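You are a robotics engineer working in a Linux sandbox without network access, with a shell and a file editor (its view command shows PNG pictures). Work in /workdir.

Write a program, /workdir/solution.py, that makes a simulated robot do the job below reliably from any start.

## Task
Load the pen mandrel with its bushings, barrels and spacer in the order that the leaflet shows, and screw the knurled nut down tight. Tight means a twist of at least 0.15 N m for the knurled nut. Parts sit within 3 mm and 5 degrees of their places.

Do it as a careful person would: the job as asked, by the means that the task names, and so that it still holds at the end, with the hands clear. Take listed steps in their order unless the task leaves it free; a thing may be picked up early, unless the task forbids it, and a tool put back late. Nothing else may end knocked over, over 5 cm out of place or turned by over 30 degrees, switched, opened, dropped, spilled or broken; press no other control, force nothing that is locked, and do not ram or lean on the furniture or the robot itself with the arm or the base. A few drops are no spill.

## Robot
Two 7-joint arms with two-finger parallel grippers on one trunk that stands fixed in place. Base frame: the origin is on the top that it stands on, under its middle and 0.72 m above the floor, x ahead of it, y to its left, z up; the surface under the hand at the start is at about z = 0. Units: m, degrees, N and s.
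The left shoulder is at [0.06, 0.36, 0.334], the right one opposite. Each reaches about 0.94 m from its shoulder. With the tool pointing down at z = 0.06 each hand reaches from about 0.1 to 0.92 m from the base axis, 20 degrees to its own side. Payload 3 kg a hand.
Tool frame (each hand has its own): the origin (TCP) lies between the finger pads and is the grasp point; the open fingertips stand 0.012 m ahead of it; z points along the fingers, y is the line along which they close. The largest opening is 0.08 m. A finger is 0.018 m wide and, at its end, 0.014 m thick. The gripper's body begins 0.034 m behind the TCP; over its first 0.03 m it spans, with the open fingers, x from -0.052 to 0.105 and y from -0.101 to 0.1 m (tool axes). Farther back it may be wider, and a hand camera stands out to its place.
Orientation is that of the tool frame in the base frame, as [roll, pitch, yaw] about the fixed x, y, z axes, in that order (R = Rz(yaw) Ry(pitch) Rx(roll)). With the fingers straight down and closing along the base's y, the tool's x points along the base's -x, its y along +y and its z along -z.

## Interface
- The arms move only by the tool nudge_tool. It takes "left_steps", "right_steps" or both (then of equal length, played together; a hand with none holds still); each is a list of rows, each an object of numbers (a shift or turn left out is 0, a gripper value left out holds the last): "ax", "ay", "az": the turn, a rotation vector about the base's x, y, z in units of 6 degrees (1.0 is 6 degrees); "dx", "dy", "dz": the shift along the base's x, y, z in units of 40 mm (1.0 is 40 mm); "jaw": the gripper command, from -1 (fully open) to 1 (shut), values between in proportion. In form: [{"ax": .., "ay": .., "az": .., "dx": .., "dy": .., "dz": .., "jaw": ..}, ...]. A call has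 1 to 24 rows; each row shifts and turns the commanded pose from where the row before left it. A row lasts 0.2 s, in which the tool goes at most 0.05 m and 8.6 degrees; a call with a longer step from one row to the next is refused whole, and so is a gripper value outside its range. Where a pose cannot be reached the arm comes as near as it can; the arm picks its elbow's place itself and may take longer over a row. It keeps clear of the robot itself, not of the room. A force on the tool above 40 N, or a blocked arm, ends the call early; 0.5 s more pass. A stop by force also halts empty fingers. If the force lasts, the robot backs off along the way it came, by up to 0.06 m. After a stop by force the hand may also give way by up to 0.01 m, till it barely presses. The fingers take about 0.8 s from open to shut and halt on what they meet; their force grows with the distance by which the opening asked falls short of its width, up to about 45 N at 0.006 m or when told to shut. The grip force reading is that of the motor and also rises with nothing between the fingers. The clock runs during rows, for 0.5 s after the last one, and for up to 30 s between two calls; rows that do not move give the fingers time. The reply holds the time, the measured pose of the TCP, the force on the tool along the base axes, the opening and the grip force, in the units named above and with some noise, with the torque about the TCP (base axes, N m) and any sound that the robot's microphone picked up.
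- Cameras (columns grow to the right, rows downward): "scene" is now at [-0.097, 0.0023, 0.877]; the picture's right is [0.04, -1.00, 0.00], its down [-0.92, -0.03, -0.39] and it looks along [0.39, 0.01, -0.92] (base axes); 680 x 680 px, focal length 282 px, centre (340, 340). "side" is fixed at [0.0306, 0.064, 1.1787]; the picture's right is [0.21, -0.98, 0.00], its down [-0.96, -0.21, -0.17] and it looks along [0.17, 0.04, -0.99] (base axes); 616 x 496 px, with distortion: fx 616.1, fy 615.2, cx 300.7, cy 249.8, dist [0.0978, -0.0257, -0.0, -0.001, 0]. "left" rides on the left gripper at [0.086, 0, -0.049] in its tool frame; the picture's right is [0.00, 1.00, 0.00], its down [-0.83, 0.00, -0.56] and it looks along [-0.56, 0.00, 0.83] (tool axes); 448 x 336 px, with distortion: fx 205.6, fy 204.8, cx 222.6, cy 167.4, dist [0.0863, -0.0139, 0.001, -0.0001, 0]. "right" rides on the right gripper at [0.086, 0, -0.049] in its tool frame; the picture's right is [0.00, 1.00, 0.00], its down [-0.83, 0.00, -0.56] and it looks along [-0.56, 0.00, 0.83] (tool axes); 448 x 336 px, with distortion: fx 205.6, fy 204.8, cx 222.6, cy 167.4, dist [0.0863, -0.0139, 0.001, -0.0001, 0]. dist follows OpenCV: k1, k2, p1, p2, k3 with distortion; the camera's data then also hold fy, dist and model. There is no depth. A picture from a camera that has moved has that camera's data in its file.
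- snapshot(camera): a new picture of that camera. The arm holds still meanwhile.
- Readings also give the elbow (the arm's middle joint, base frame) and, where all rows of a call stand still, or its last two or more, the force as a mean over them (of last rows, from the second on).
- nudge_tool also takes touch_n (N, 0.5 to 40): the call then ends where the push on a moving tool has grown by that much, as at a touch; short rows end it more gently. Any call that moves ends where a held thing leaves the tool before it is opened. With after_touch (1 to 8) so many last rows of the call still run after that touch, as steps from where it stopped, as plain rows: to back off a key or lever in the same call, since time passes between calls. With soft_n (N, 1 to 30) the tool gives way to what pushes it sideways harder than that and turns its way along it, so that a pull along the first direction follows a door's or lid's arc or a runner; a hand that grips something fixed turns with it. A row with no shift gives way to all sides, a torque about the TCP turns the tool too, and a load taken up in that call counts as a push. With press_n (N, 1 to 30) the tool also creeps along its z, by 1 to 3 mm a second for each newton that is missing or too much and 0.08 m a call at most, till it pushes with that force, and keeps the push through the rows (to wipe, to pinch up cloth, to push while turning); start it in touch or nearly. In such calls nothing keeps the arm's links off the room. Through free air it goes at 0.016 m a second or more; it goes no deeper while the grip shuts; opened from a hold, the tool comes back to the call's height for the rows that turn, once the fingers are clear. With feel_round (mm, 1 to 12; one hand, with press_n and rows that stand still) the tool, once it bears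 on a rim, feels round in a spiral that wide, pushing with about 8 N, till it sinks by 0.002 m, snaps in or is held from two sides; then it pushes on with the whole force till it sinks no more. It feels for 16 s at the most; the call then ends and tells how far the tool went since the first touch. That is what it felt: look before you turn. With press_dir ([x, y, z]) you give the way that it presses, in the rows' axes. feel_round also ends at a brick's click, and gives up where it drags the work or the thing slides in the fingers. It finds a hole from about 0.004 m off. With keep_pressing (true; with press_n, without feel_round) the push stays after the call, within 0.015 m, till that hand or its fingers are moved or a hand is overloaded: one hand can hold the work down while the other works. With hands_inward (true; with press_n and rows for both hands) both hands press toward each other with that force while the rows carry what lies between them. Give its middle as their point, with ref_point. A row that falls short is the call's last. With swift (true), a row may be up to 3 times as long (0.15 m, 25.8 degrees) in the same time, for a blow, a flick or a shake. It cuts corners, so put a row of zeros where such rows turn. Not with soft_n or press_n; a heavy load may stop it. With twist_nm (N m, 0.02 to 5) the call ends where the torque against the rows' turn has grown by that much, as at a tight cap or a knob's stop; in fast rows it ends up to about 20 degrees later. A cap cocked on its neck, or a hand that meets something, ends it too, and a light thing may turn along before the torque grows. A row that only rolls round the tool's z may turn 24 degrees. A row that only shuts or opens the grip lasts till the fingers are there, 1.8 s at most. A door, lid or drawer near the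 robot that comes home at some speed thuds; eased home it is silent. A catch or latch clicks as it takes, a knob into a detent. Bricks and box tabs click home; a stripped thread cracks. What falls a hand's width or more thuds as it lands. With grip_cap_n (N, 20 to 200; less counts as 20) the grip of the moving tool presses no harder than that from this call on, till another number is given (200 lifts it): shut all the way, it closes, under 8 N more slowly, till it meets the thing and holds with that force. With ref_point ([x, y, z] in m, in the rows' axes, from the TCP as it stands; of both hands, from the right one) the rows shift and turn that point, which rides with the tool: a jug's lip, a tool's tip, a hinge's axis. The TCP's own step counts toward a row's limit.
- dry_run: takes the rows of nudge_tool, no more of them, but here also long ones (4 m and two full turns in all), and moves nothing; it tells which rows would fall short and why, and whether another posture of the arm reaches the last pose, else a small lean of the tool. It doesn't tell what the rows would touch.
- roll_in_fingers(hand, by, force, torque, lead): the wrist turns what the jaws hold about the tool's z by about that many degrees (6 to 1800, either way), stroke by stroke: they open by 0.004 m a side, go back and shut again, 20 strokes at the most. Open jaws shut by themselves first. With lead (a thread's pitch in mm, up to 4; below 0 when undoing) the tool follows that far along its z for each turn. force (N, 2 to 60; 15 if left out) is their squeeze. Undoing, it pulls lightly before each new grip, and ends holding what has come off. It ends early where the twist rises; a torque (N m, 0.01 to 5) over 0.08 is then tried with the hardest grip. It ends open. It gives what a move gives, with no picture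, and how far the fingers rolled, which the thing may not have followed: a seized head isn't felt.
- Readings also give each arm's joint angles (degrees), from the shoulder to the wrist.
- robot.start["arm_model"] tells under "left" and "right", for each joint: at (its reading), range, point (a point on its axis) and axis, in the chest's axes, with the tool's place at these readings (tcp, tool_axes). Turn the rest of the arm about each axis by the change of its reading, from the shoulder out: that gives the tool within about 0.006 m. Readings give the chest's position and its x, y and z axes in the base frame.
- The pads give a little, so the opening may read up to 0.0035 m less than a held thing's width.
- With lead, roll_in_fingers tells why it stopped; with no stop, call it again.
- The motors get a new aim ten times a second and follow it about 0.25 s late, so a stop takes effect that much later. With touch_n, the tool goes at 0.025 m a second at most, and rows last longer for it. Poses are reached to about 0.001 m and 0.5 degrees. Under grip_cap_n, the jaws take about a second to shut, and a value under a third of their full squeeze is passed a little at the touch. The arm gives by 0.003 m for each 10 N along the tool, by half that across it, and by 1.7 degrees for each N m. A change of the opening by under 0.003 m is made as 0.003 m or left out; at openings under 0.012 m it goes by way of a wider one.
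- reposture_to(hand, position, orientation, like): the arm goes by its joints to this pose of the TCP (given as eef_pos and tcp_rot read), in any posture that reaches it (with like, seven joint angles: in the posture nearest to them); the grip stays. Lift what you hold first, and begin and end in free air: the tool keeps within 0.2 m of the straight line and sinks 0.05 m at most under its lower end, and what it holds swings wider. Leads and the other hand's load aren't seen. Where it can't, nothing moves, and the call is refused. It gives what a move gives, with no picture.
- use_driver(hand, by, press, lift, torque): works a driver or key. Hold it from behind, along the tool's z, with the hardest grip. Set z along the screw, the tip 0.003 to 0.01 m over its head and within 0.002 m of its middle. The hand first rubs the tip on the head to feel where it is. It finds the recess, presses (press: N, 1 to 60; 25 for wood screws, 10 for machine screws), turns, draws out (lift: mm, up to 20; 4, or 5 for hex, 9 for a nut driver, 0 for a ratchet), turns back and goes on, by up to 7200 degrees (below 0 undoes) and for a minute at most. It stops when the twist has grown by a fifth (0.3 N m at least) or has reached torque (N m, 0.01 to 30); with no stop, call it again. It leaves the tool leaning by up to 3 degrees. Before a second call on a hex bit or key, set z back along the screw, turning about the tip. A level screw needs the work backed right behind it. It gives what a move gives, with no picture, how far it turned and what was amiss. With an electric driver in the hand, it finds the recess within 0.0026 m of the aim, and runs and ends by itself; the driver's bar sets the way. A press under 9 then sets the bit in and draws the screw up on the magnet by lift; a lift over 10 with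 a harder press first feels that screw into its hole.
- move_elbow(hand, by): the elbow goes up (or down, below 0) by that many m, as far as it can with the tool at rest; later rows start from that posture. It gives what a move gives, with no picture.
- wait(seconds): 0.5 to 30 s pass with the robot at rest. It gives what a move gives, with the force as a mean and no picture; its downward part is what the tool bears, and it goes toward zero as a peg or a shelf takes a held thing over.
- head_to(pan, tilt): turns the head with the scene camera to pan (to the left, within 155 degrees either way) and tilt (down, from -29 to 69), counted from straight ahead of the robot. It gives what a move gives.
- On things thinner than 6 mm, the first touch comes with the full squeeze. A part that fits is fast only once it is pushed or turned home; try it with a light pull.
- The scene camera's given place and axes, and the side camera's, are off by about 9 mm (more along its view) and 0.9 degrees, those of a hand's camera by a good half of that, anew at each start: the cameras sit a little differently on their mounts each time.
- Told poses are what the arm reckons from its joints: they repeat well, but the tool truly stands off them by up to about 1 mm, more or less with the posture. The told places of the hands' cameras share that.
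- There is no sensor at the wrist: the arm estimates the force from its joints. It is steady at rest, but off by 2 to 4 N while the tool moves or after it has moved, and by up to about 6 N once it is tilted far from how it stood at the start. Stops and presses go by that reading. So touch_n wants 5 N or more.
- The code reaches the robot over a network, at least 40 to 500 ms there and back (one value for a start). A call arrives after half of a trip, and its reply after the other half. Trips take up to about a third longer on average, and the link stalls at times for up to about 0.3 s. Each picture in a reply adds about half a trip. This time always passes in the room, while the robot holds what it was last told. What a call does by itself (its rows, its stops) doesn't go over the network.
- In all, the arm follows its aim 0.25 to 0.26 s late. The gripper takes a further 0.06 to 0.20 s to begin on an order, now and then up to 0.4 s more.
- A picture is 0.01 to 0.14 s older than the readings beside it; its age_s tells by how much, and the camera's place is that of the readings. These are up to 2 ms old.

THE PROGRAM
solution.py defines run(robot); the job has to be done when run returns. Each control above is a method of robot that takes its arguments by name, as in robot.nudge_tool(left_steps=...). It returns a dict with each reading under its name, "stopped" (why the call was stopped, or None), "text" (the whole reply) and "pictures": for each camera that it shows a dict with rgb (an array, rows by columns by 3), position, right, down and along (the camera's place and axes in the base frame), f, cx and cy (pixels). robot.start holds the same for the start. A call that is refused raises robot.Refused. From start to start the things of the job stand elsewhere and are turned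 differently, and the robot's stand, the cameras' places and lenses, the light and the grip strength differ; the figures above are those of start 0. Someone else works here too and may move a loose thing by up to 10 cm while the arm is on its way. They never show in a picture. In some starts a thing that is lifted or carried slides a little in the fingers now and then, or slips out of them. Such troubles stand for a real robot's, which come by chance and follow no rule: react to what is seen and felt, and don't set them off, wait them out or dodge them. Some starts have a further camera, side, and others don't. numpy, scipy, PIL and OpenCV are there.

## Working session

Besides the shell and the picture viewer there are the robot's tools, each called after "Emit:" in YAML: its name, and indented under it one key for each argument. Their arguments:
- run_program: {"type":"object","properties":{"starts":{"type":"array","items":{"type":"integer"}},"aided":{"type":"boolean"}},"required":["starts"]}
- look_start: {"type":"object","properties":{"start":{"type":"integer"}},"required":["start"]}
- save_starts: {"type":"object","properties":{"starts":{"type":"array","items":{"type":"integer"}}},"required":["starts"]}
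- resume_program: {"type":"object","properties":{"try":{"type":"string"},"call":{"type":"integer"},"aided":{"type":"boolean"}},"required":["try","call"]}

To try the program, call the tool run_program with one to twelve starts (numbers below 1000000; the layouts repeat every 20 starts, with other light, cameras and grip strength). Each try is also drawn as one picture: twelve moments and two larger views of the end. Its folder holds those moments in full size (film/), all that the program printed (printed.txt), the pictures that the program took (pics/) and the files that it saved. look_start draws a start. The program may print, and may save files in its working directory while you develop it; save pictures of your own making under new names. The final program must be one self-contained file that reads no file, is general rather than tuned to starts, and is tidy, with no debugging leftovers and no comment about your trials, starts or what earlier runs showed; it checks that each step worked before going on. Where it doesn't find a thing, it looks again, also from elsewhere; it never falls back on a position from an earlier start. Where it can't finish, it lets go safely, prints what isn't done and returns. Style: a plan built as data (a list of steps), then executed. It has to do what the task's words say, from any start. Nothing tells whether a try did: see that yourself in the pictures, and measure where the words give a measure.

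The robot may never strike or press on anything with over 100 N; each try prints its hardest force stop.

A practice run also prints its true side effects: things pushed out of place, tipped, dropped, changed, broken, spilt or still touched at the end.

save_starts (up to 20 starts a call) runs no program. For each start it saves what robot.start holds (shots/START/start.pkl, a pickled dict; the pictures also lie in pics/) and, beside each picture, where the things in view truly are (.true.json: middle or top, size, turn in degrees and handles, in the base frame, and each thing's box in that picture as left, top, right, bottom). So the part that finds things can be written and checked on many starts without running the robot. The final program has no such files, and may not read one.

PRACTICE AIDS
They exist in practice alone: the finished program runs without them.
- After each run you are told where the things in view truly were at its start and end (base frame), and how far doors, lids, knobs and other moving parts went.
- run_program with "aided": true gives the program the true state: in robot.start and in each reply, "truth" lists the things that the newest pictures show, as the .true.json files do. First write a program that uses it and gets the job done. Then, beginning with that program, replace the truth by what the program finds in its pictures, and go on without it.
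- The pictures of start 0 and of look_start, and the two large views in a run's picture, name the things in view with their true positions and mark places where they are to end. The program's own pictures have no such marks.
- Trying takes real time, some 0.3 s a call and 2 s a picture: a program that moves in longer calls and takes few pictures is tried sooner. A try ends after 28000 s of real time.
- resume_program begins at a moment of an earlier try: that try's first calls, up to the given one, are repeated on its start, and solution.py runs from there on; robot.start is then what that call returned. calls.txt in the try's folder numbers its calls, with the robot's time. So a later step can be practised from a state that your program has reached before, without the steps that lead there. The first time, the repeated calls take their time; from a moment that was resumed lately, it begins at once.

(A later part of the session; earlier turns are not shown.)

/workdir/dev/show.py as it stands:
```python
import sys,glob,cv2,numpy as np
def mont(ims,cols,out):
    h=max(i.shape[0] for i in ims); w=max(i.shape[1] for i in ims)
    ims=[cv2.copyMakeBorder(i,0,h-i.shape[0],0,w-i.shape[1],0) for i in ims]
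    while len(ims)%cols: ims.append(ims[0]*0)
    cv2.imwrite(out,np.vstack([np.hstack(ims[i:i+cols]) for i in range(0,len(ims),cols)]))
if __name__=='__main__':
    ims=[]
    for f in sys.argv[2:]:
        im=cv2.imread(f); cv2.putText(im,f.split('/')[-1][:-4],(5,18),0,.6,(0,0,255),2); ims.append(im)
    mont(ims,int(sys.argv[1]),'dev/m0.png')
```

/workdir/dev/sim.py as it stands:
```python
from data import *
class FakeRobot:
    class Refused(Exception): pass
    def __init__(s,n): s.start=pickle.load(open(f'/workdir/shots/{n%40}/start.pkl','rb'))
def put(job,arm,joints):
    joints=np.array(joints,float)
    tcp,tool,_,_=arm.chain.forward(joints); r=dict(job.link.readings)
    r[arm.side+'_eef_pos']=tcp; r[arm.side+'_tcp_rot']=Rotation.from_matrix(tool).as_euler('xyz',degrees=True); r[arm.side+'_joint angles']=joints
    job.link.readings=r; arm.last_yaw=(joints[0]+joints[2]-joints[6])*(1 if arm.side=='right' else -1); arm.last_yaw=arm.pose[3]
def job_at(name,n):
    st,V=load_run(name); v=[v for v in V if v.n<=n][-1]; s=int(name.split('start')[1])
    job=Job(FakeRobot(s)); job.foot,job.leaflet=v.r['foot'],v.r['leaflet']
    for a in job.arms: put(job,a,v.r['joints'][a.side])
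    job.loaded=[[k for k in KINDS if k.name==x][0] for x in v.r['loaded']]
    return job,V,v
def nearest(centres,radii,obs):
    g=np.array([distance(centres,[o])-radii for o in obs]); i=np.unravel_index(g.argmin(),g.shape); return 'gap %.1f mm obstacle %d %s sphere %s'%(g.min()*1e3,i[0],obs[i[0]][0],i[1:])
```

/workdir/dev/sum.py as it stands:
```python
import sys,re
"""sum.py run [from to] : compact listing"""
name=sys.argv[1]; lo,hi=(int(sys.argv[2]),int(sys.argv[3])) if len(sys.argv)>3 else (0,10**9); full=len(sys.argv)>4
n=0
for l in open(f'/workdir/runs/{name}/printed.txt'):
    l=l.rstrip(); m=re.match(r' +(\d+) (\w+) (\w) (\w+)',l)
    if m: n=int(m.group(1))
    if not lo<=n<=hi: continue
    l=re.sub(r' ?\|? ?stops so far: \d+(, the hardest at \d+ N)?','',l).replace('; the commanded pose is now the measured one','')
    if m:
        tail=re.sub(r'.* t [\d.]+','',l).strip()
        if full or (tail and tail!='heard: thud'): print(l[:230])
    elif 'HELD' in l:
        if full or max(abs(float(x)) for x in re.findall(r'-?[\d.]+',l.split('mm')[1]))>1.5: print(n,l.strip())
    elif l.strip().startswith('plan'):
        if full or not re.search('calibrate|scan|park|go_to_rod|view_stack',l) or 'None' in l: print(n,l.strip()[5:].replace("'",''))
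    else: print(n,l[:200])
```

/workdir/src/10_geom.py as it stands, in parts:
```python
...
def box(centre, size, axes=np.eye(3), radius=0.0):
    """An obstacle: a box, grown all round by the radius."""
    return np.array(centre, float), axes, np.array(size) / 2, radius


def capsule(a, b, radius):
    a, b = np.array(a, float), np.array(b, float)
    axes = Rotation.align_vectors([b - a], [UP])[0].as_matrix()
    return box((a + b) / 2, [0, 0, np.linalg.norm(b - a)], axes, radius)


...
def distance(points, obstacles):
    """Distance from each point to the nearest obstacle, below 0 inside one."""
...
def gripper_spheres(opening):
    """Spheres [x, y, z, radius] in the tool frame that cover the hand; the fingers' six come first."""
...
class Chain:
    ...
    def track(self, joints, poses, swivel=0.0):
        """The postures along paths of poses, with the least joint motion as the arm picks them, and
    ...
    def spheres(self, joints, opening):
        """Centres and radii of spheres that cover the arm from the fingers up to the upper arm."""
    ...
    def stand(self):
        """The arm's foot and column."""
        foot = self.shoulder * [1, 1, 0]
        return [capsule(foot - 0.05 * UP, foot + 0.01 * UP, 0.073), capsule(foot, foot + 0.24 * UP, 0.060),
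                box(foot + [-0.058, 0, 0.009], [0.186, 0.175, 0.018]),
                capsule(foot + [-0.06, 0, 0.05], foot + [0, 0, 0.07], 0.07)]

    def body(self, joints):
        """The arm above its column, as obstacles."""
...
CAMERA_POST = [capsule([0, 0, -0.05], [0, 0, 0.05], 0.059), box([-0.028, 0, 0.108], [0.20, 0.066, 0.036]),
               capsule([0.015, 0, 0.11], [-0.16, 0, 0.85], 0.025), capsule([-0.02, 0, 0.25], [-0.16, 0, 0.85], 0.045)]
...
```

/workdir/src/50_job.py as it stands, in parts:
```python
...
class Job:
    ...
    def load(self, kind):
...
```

```bash
cd /workdir && cat > dev/t9.py <<'E'
from sim import *
import collections
D=pickle.load(open('runs/013_start0/probe.pkl','rb')); out=D['out']
job=Job(FakeRobot(0)); L,R=job.arms
print(collections.Counter((o['kind'],o['why']) for o in out))
groups={'other':L.chain.stand()+L.chain.body(D['left'])[:3],'post':CAMERA_POST,'own':R.chain.stand()}
rows=[]
for o in out:
    q=R.chain.track(o['joints'],np.tile(o['pose'],(2,1)))[0][-1]; o['q']=q
    c,r=R.chain.spheres(q,.08)
    obs=groups[o['kind']]
    g=np.array([distance(c,[b])-r for b in obs]); i,j=np.unravel_index(g.argmin(),g.shape)
    o['gap'],o['ob'],o['sp']=g.min()*1e3,i,j
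hand=gripper_spheres(.08)
names=['finger']*6+['body1']*11+['body2']*7+['back']*4+['cam']*3+['wristside']*2+['wrist']*4+['link']*12
for kind in groups:
  for why in sorted(set(o['why'] for o in out if o['kind']==kind)):
    print('==',kind,why)
    S=[o for o in out if o['kind']==kind and o['why']==why]
    for key in sorted(set((o['ob'],names[o['sp']]) for o in S)):
        g=np.array([o['gap'] for o in S if (o['ob'],names[o['sp']])==key]); print('  ',int(key[0]),key[1],len(g),np.percentile(g,[0,25,50,75,100]).round(0))
pickle.dump(out,open('dev/probe.pkl','wb'))
E
python dev/t9.py
```

```text
Counter({(np.str_('other'), "the arm would meet the robot's body"): 251, (np.str_('post'), "the arm would meet the robot's body"): 122, (np.str_('other'), 'the arm would meet the other arm'): 110, (np.str_('own'), "the arm would meet the robot's body"): 33, (np.str_('own'), 'joint 4, 6 at its end (1 is at the shoulder)'): 3, (np.str_('post'), 'the arm would meet the other arm'): 1})
== other the arm would meet the other arm
   4 back 9 [-5. -0.  4. 18. 23.]
   4 body2 15 [ 2.  8. 14. 17. 24.]
   4 cam 8 [-2.  8. 12. 15. 22.]
   4 link 4 [-20.  -1.   5.   5.   7.]
   4 wrist 43 [ 0.  7. 10. 14. 31.]
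   4 wristside 7 [-15.  -7.   6.   8.  23.]
   6 body1 2 [-3.  2.  6. 10. 14.]
   6 body2 5 [ 0.  9. 13. 17. 20.]
   6 cam 4 [-11.  -7.  -3.   0.   2.]
   6 finger 1 [-19. -19. -19. -19. -19.]
   6 link 4 [-3. -0.  1.  8. 27.]
   6 wrist 7 [-16.  -8.  -4.   3.   9.]
   6 wristside 1 [-7. -7. -7. -7. -7.]
== other the arm would meet the robot's body
   0 finger 6 [12. 28. 34. 35. 35.]
   1 body1 1 [40. 40. 40. 40. 40.]
   1 cam 5 [34. 36. 38. 38. 39.]
   2 body1 3 [22. 25. 28. 30. 33.]
   2 finger 3 [26. 29. 32. 33. 33.]
   3 back 1 [36. 36. 36. 36. 36.]
   3 body1 83 [26. 30. 31. 33. 36.]
   3 body2 9 [26. 27. 28. 36. 37.]
   3 cam 10 [28. 32. 35. 36. 39.]
   3 finger 1 [36. 36. 36. 36. 36.]
   4 body2 2 [43. 44. 45. 46. 47.]
   4 link 17 [-15.  13.  20.  28.  34.]
   4 wrist 37 [ 5. 15. 22. 30. 36.]
   6 body2 2 [18. 19. 21. 22. 23.]
   6 cam 2 [10. 16. 23. 29. 36.]
   6 link 31 [-12.   7.  17.  24.  35.]
   6 wrist 37 [-16.   7.  10.  19.  40.]
   6 wristside 1 [36. 36. 36. 36. 36.]
== post the arm would meet the other arm
   3 link 1 [56. 56. 56. 56. 56.]
== post the arm would meet the robot's body
   0 back 3 [-25. -25. -25. -25. -24.]
   0 body1 6 [-25. -20. -14.  -6.  -3.]
   0 cam 1 [-21. -21. -21. -21. -21.]
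   0 finger 6 [-19. -18. -15. -13.  -4.]
   0 wristside 1 [-34. -34. -34. -34. -34.]
   1 back 5 [-31. -31. -31. -31. -27.]
   1 body1 4 [-37. -32. -27. -21. -13.]
   1 body2 44 [-44. -35. -34. -27. -15.]
   1 cam 6 [-34. -31. -30. -24. -19.]
   1 finger 2 [-29. -28. -28. -28. -27.]
   1 wrist 4 [-53. -32. -25. -25. -24.]
   1 wristside 2 [-41. -38. -34. -30. -26.]
   2 body1 1 [-25. -25. -25. -25. -25.]
   2 cam 1 [-30. -30. -30. -30. -30.]
   2 link 1 [-51. -51. -51. -51. -51.]
   3 body1 2 [-43. -42. -41. -40. -39.]
   3 body2 2 [-46. -41. -36. -31. -26.]
   3 link 25 [-86. -64. -52. -33. -15.]
   3 wrist 6 [-47. -46. -46. -42. -38.]
== own joint 4, 6 at its end (1 is at the shoulder)
   1 link 3 [-10. -10.  -9.  -7.  -4.]
== own the arm would meet the robot's body
   1 cam 2 [41. 51. 62. 73. 83.]
   1 finger 1 [57. 57. 57. 57. 57.]
   1 link 24 [-32. -16.  -3.  81. 105.]
   1 wrist 1 [27. 27. 27. 27. 27.]
   2 finger 1 [26. 26. 26. 26. 26.]
   3 body1 1 [27. 27. 27. 27. 27.]
   3 body2 2 [34. 37. 40. 42. 45.]
   3 finger 1 [38. 38. 38. 38. 38.]
```

```bash
cd /workdir && cat > dev/t10.py <<'E'
from sim import *
out=pickle.load(open('dev/probe.pkl','rb')); job=Job(FakeRobot(0)); L,R=job.arms
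def fit(S,make,x0,label):
    C=[R.chain.spheres(o['q'],.08) for o in S]; c=np.array([a for a,b in C]); r=C[0][1]
    f=lambda x:(distance(c,make(x))-r).min(1)
    res=least_squares(f,x0,loss='soft_l1',f_scale=.003); g=f(res.x)*1e3
    print(label,len(S),res.x.round(4),np.percentile(g,[0,5,25,50,75,95,100]).round(0))
    sp=(distance(c,make(res.x))-r).argmin(1)
    print('   ',{int(k):(int((sp==k).sum()),int(np.median(g[sp==k])),int(g[sp==k].max())) for k in sorted(set(sp))})
S=[o for o in out if o['kind']=='other' and 'body' in o['why']]
fit(S,lambda x:[capsule([x[0],x[1],x[2]],[x[0],x[1],x[3]],x[4])],[.06,.36,0,.2,.1],'capsule')
fit(S,lambda x:[capsule([x[0],.36,x[1]],[x[2],.36,x[3]],x[4]),capsule([.06,.36,.1],[.06,.36,x[5]],x[6])],[0,.06,.06,.06,.1,.25,.09],'2caps')
fit(S,lambda x:[box([x[0],.36,x[1]],[x[2],x[3],x[4]],radius=x[5]),capsule([.06,.36,.1],[.06,.36,x[6]],x[7])],[0.02,.06,.15,.1,.1,.05,.25,.09],'box+caps')
S=[o for o in out if o['kind']=='post' and 'body' in o['why']]
fit(S,lambda x:[capsule([x[0],0,x[1]],[x[2],0,x[3]],x[4])],[0,0,0,.3,.04],'post capsule')
E
python dev/t10.py
```

```text
capsule 251 [ 0.065  0.355 -0.36   0.162  0.093] [-20.  -7.  -1.   0.   2.   6. 109.]
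    {0: (8, 5, 6), 3: (4, 1, 4), 6: (17, 1, 82), 16: (20, 2, 108), 17: (44, 1, 14), 23: (76, 0, 3), 24: (21, 0, 4), 25: (1, 0, 0), 26: (19, 0, 4), 28: (24, 0, 3), 31: (9, -7, -4), 32: (1, 10, 10), 35: (6, -10, 6), 40: (1, 0, 0)}
2caps 251 [-0.891  0.319  0.061  0.072  0.101  0.548  0.096] [-35.  -6.  -2.   0.   2.   7.  64.]
    {0: (6, 9, 10), 3: (3, 4, 7), 6: (36, 0, 2), 16: (72, 0, 6), 17: (24, 4, 64), 23: (24, 0, 51), 24: (17, -1, 2), 26: (18, -1, 6), 28: (25, 2, 5), 31: (7, -5, -2), 35: (1, -4, -4), 36: (8, -16, 12), 40: (10, -3, 3)}
box+caps 251 [-0.653  0.087  1.438  0.012  0.09   0.091  0.555  0.073] [-13.  -6.  -1.  -0.   2.   5.  86.]
    {0: (8, 5, 6), 3: (4, 2, 4), 6: (20, 2, 4), 16: (21, 2, 5), 17: (42, 0, 86), 23: (77, 0, 73), 24: (21, 0, 3), 25: (1, 0, 0), 26: (19, 0, 3), 28: (24, 0, 3), 31: (7, -5, -4), 32: (1, 9, 9), 34: (1, 0, 0), 35: (1, 2, 2), 36: (3, -10, -4), 40: (1, 0, 0)}
post capsule 122 [ 0.019  0.018 -0.066  0.289  0.029] [-36. -11.  -3.  -0.   4.   9.  37.]
    {0: (8, 4, 15), 1: (1, 4, 4), 3: (4, 6, 8), 4: (1, 3, 3), 6: (2, 11, 13), 16: (32, 0, 20), 22: (1, 6, 6), 23: (13, 1, 8), 24: (7, -4, 2), 26: (17, -2, 2), 28: (12, -2, 2), 31: (3, 6, 8), 35: (4, 3, 4), 36: (2, 2, 9), 39: (1, -4, -4), 40: (14, -2, 37)}
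```

```bash
cd /workdir && python - <<'E'
import json,glob,cv2,numpy as np,sys
sys.path.insert(0,'dev')
from show import mont
for s in range(20):
    T=json.load(open(f'shots/{s}/pics/000_scene.true.json'))['things']
    print(s,[(t['centre'],t['size']) for t in T if 'turning' in t['name']][:1],[(t['centre']) for t in T if 'leaflet' in t['name']])
ims=[]
for s in (1,4,15):
    im=cv2.imread(f'shots/{s}/pics/000_scene.png')[:260,150:560]; ims.append(im)
mont(ims,3,'dev/m0.png')
E
```

```text
0 [([0.655, -0.07, 0.62], [0.04, 0.14, 0.04])] []
1 [([0.605, -0.22, 0.62], [0.04, 0.14, 0.04])] [[0.571, -0.113, 0.133]]
2 [([0.655, 0.01, 0.62], [0.04, 0.14, 0.04])] [[0.568, 0.081, 0.133]]
3 [([0.605, -0.22, 0.62], [0.04, 0.14, 0.04])] [[0.533, 0.129, 0.133]]
4 [([0.605, 0.13, 0.62], [0.04, 0.14, 0.04])] [[0.538, 0.175, 0.133]]
5 [([0.605, 0.13, 0.62], [0.04, 0.14, 0.04])] [[0.53, 0.228, 0.133]]
6 [([0.655, 0.1, 0.62], [0.04, 0.14, 0.04])] [[0.546, 0.158, 0.133]]
7 [([0.655, 0.1, 0.62], [0.04, 0.14, 0.04])] []
8 [([0.655, 0.01, 0.62], [0.04, 0.14, 0.04])] [[0.554, 0.062, 0.133]]
9 [([0.655, 0.01, 0.62], [0.04, 0.14, 0.04])] [[0.568, 0.199, 0.133]]
10 [([0.655, -0.07, 0.62], [0.04, 0.14, 0.04])] [[0.536, 0.259, 0.133]]
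11 [([0.655, 0.01, 0.62], [0.04, 0.14, 0.04])] [[0.56, 0.173, 0.133]]
12 [([0.655, 0.1, 0.62], [0.04, 0.14, 0.04])] [[0.593, 0.26, 0.133]]
13 [([0.655, 0.1, 0.62], [0.04, 0.14, 0.04])] [[0.611, 0.08, 0.133]]
14 [] [[0.552, 0.079, 0.133]]
15 [([0.605, -0.27, 0.62], [0.04, 0.14, 0.04])] [[0.548, -0.023, 0.133]]
16 [([0.655, 0.01, 0.62], [0.04, 0.14, 0.04])] [[0.578, 0.154, 0.133]]
17 [([0.655, 0.01, 0.62], [0.04, 0.14, 0.04])] [[0.6, 0.035, 0.133]]
18 [([0.655, 0.18, 0.62], [0.04, 0.14, 0.04])] [[0.584, 0.04, 0.133]]
19 [([0.655, -0.07, 0.62], [0.04, 0.14, 0.04])] [[0.584, 0.141, 0.133]]
```

View /workdir/dev/m0.png

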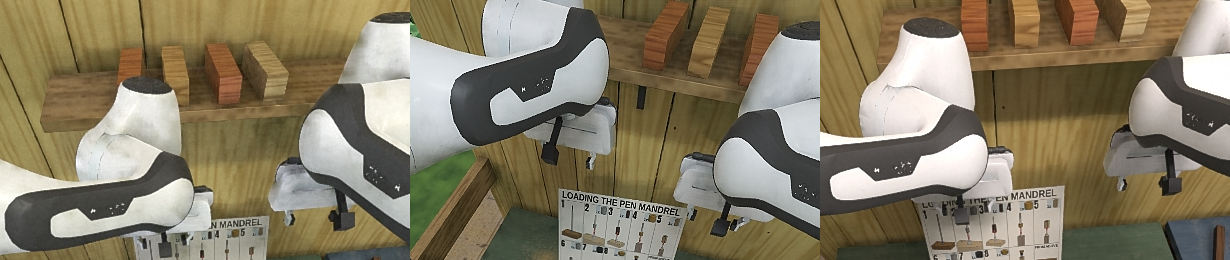

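```bash
cd /workdir && python dev/sum.py 011_start1 420 900 | grep -v "move_aside\|straight_reach 72 None\|put_down 270 (\[0.4[78]" | cut -c1-190; grep -c "pick .* w 0.01[0-9]* t\| pick .* w 0.02[01][0-9] t" runs/011_start1/printed.txt
```

```text
  422 nudg l pick [470.8, 224.0, 102.4] [179.8, -19.4, 60.0] F [-2.9, -1.1, 0.8] Tz -0.11 w 0.0 t 730.1 stopped in row 5 (left hand): the held thing left the tool
422 TROUBLE the left hand did not get where it was sent: stopped in row 5 (left hand): the held thing left the tool
425 left park 1 None 0.0s
427 left park 1 None 0.0s
428 left park 1 None 0.0s
429 left park 1 None 0.0s
430 left park 1 None 0.0s
431 left park 1 None 0.0s
434 left park 1 None 0.0s
436 left park 1 None 0.0s
437 left park 1 None 0.0s
452 right put_down 270 ([0.362, 0.028, 0.016, 75.0, 50.0], gap 7 merit -19) 0.6s
460 left straight_reach 72 ([0.361, 0.022, 0.014, -50.0, 0.0], gap 46 merit -0) 0.4s
460 right park 1 None 0.0s
485    seat gap 0.04500023807661843
491 STEP load the short maple barrel
491 left straight_reach 22 None 0.1s
  501 nudg l pick [210.6, 143.6, 253.7] [179.8, -39.6, 140.0] F [-2.6, 1.0, 2.2] Tz -0.14 w 0.0 t 874.2 heard: thud | stopped in row 11 (left hand): the held thing left the tool
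501 TROUBLE the left hand did not get where it was sent: stopped in row 11 (left hand): the held thing left the tool
519 HELD [0.483, 0.253, 0.055] -105.0 170 off model mm [ 1.2 -0.6  1.6]
  521 nudg l put_down touch_n=8 [481.4, 244.2, 34.5] [179.9, 40.2, 75.1] F [-0.6, 3.2, 4.2] Tz 0.05 w 0.0211 t 911.3 stopped in row 9 (left hand): the force on the tool changed by as much as
525 left straight_reach 22 None 0.0s
546 left straight_reach 22 None 0.0s
566 left straight_reach 22 None 0.0s
  580 nudg l put_down [470.5, 242.8, 148.5] [-179.9, 10.0, 165.0] F [0.4, 0.8, 3.1] Tz -0.01 w 0.0 t 1014.2 heard: thud | stopped in row 6 (left hand): the held thing left the tool
580 TROUBLE the left hand did not get where it was sent: stopped in row 6 (left hand): the held thing left the tool
611 left park 1 None 0.0s
627 left straight_reach 22 None 0.0s
  641 nudg l put_down [476.2, 245.8, 67.5] [180.0, -20.2, -60.1] F [-0.8, 1.1, 3.8] Tz 0.03 w 0.0 t 1138.3 stopped in row 10 (left hand): the held thing left the tool
641 TROUBLE the left hand did not get where it was sent: stopped in row 10 (left hand): the held thing left the tool
668 left straight_reach 22 None 0.0s
687 left straight_reach 22 None 0.0s
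  699 nudg l pick [473.1, 249.1, 107.3] [180.0, 20.1, 119.9] F [0.4, 0.8, 3.5] Tz -0.06 w 0.0 t 1239.1 stopped in row 4 (left hand): the held thing left the tool
699 TROUBLE the left hand did not get where it was sent: stopped in row 4 (left hand): the held thing left the tool
702 left straight_reach 22 None 0.0s
723 left straight_reach 22 None 0.0s
742 left straight_reach 22 None 0.0s
761 left straight_reach 22 None 0.0s
781 left straight_reach 22 None 0.0s
801 TROUBLE the short maple barrel could not be brought within reach
803 left straight_reach 22 None 0.0s
827 left straight_reach 22 None 0.0s
  838 nudg l pick [467.6, 237.4, 161.3] [179.8, 10.0, -164.8] F [-2.2, 1.1, 3.0] Tz -0.07 w 0.0 t 1475.1 stopped in row 7 (left hand): the held thing left the tool
838 TROUBLE the left hand did not get where it was sent: stopped in row 7 (left hand): the held thing left the tool
841 left straight_reach 22 None 0.0s
  856 nudg l put_down [474.1, 242.0, 67.2] [-180.0, 20.1, 165.1] F [-1.5, 0.2, 4.1] Tz 0.06 w 0.0 t 1507.2 stopped in row 10 (left hand): the held thing left the tool
856 TROUBLE the left hand did not get where it was sent: stopped in row 10 (left hand): the held thing left the tool
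  877 nudg l park [432.3, 416.7, 328.9] [-179.7, 12.6, 158.6] F [-0.9, 1.3, 2.1] Tz -0.05 w 0.0 t 1553.8 heard: thud | stopped in row 10 (left hand): the held thing left the tool
877 TROUBLE the left hand did not get where it was sent: stopped in row 10 (left hand): the held thing left the tool
877 not done: load the short maple barrel
877 real s 1366
73
```

```bash
cd /workdir && cat > dev/probe1.py <<'E'
def run(robot):
    print(robot.start['text'])
    robot.snapshot(camera='left'); robot.snapshot(camera='scene'); robot.snapshot(camera='side')
    r=robot.nudge_tool(left_steps=[dict(jaw=1)]); print(r['text'])
    robot.snapshot(camera='left')
    r=robot.nudge_tool(left_steps=[dict(jaw=1)]); print(r['text'])
E
cp dev/probe1.py solution.py
```

```text
(no output)
```

Emit:
resume_program:
  try: "011_start0"
  call: 108

```text
start 0: the program ran to its end; ended at 197 s after 6 calls; force stops 0; side effects: pm long is still touched; picture: runs/014_start0/film.png
truly, at the start (base frame, m): steel bushing middle [0.161, 0.152, 0.007], turned -148.0 degrees; long walnut barrel middle [0.128, -0.167, 0.027], turned 45.0 degrees; brass bushing middle [0.317, 0.338, 0.006], turned -6.0 degrees; short maple barrel middle [0.124, 0.26, 0.021], turned -130.0 degrees; steel bushing middle [0.334, 0.101, 0.007], turned -31.0 degrees; mandrel spacer middle [0.325, -0.069, 0.006], turned 131.0 degrees; knurled nut middle [0.174, -0.065, 0.007], turned -161.0 degrees; ash turning square middle [0.655, -0.07, 0.62], turned -85.0 degrees
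truly, at the end (base frame, m): long walnut barrel middle [0.128, -0.167, 0.027], turned 45.0 degrees; short maple barrel middle [0.124, 0.26, 0.021], turned -130.0 degrees; mandrel spacer middle [0.325, -0.069, 0.006], turned 131.0 degrees
ft_tcp_rot: [-179.9, 10.0, 44.9]
left_contact_force: [-1.6, 2.2, 0.1]
left_torque: [-0.44, -0.14, 0.0]
left_gripper_width: 0.04
left_finger_force: 0.1
left_joint angles: [74.5, 27.6, 8.1, 132.8, 17.2, 14.7, -70.0]
left_elbow: [0.107, 0.146, 0.576]
right_eef_pos: [0.3803, -0.4998, 0.3799]
right_tcp_rot: [180.0, -0.1, 156.2]
right_contact_force: [1.1, 2.6, 1.1]
right_torque: [-0.31, 0.11, 0.11]
right_gripper_width: 0.0256
right_finger_force: 0.0
right_joint angles: [-23.2, -37.8, -0.4, 146.8, -0.2, 71.0, 0.4]
right_elbow: [-0.0578, -0.31, 0.6341]
left joints allow a turn about the tool's z of: [200.0, -220.0]
chest position: [-0.0001, 0.0, 0.3339]
chest axes: [[1.0, 0.0, 0.0], [0.0, 1.0, 0.0], [0.0, 0.0, 1.0]]
head pan, tilt: [0.0, 65.0]
clock: 195.8
left_eef_pos: [0.1274, -0.1674, 0.0451]
left_tcp_rot: [-179.9, 10.0, 44.9]
left_contact_force: [-1.7, 2.1, 0.1]
left_mean force: [-1.64, 2.09, 0.05]
left_torque: [-0.45, -0.18, -0.01]
left_gripper_width: 0.021
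left_finger_force: 45.0
left_joint angles: [74.5, 27.6, 8.1, 132.8, 17.2, 14.7, -70.0]
left_elbow: [0.107, 0.146, 0.576]
right_eef_pos: [0.3803, -0.4998, 0.3799]
right_tcp_rot: [180.0, -0.1, 156.2]
right_contact_force: [1.1, 2.6, 1.0]
right_mean force: [1.1, 2.51, 1.07]
right_torque: [-0.3, 0.11, 0.1]
right_gripper_width: 0.0256
right_finger_force: 0.0
right_joint angles: [-23.2, -37.8, -0.4, 146.8, -0.2, 71.0, 0.4]
right_elbow: [-0.0578, -0.31, 0.6341]
left joints allow a turn about the tool's z of: [200.0, -220.0]
chest position: [-0.0001, 0.0, 0.3339]
chest axes: [[1.0, 0.0, 0.0], [0.0, 1.0, 0.0], [0.0, 0.0, 1.0]]
head pan, tilt: [0.0, 65.0]
clock: 196.8
left_eef_pos: [0.1274, -0.1674, 0.0451]
left_tcp_rot: [-179.9, 10.0, 44.9]
left_contact_force: [-1.8, 2.1, 0.2]
left_mean force: [-1.66, 2.14, 0.05]
left_torque: [-0.44, -0.16, -0.02]
left_gripper_width: 0.021
left_finger_force: 45.4
left_joint angles: [74.5, 27.6, 8.1, 132.8, 17.2, 14.7, -70.0]
left_elbow: [0.107, 0.146, 0.576]
right_eef_pos: [0.3803, -0.4998, 0.3799]
right_tcp_rot: [180.0, -0.1, 156.2]
right_contact_force: [1.1, 2.5, 1.1]
right_mean force: [1.13, 2.5, 1.08]
right_torque: [-0.29, 0.12, 0.09]
right_gripper_width: 0.0256
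right_finger_force: 0.0
right_joint angles: [-23.2, -37.8, -0.4, 146.8, -0.2, 71.0, 0.4]
right_elbow: [-0.0578, -0.31, 0.6341]
left joints allow a turn about the tool's z of: [200.0, -220.0]
chest position: [-0.0001, 0.0, 0.3339]
chest axes: [[1.0, 0.0, 0.0], [0.0, 1.0, 0.0], [0.0, 0.0, 1.0]]
head pan, tilt: [0.0, 65.0]
```

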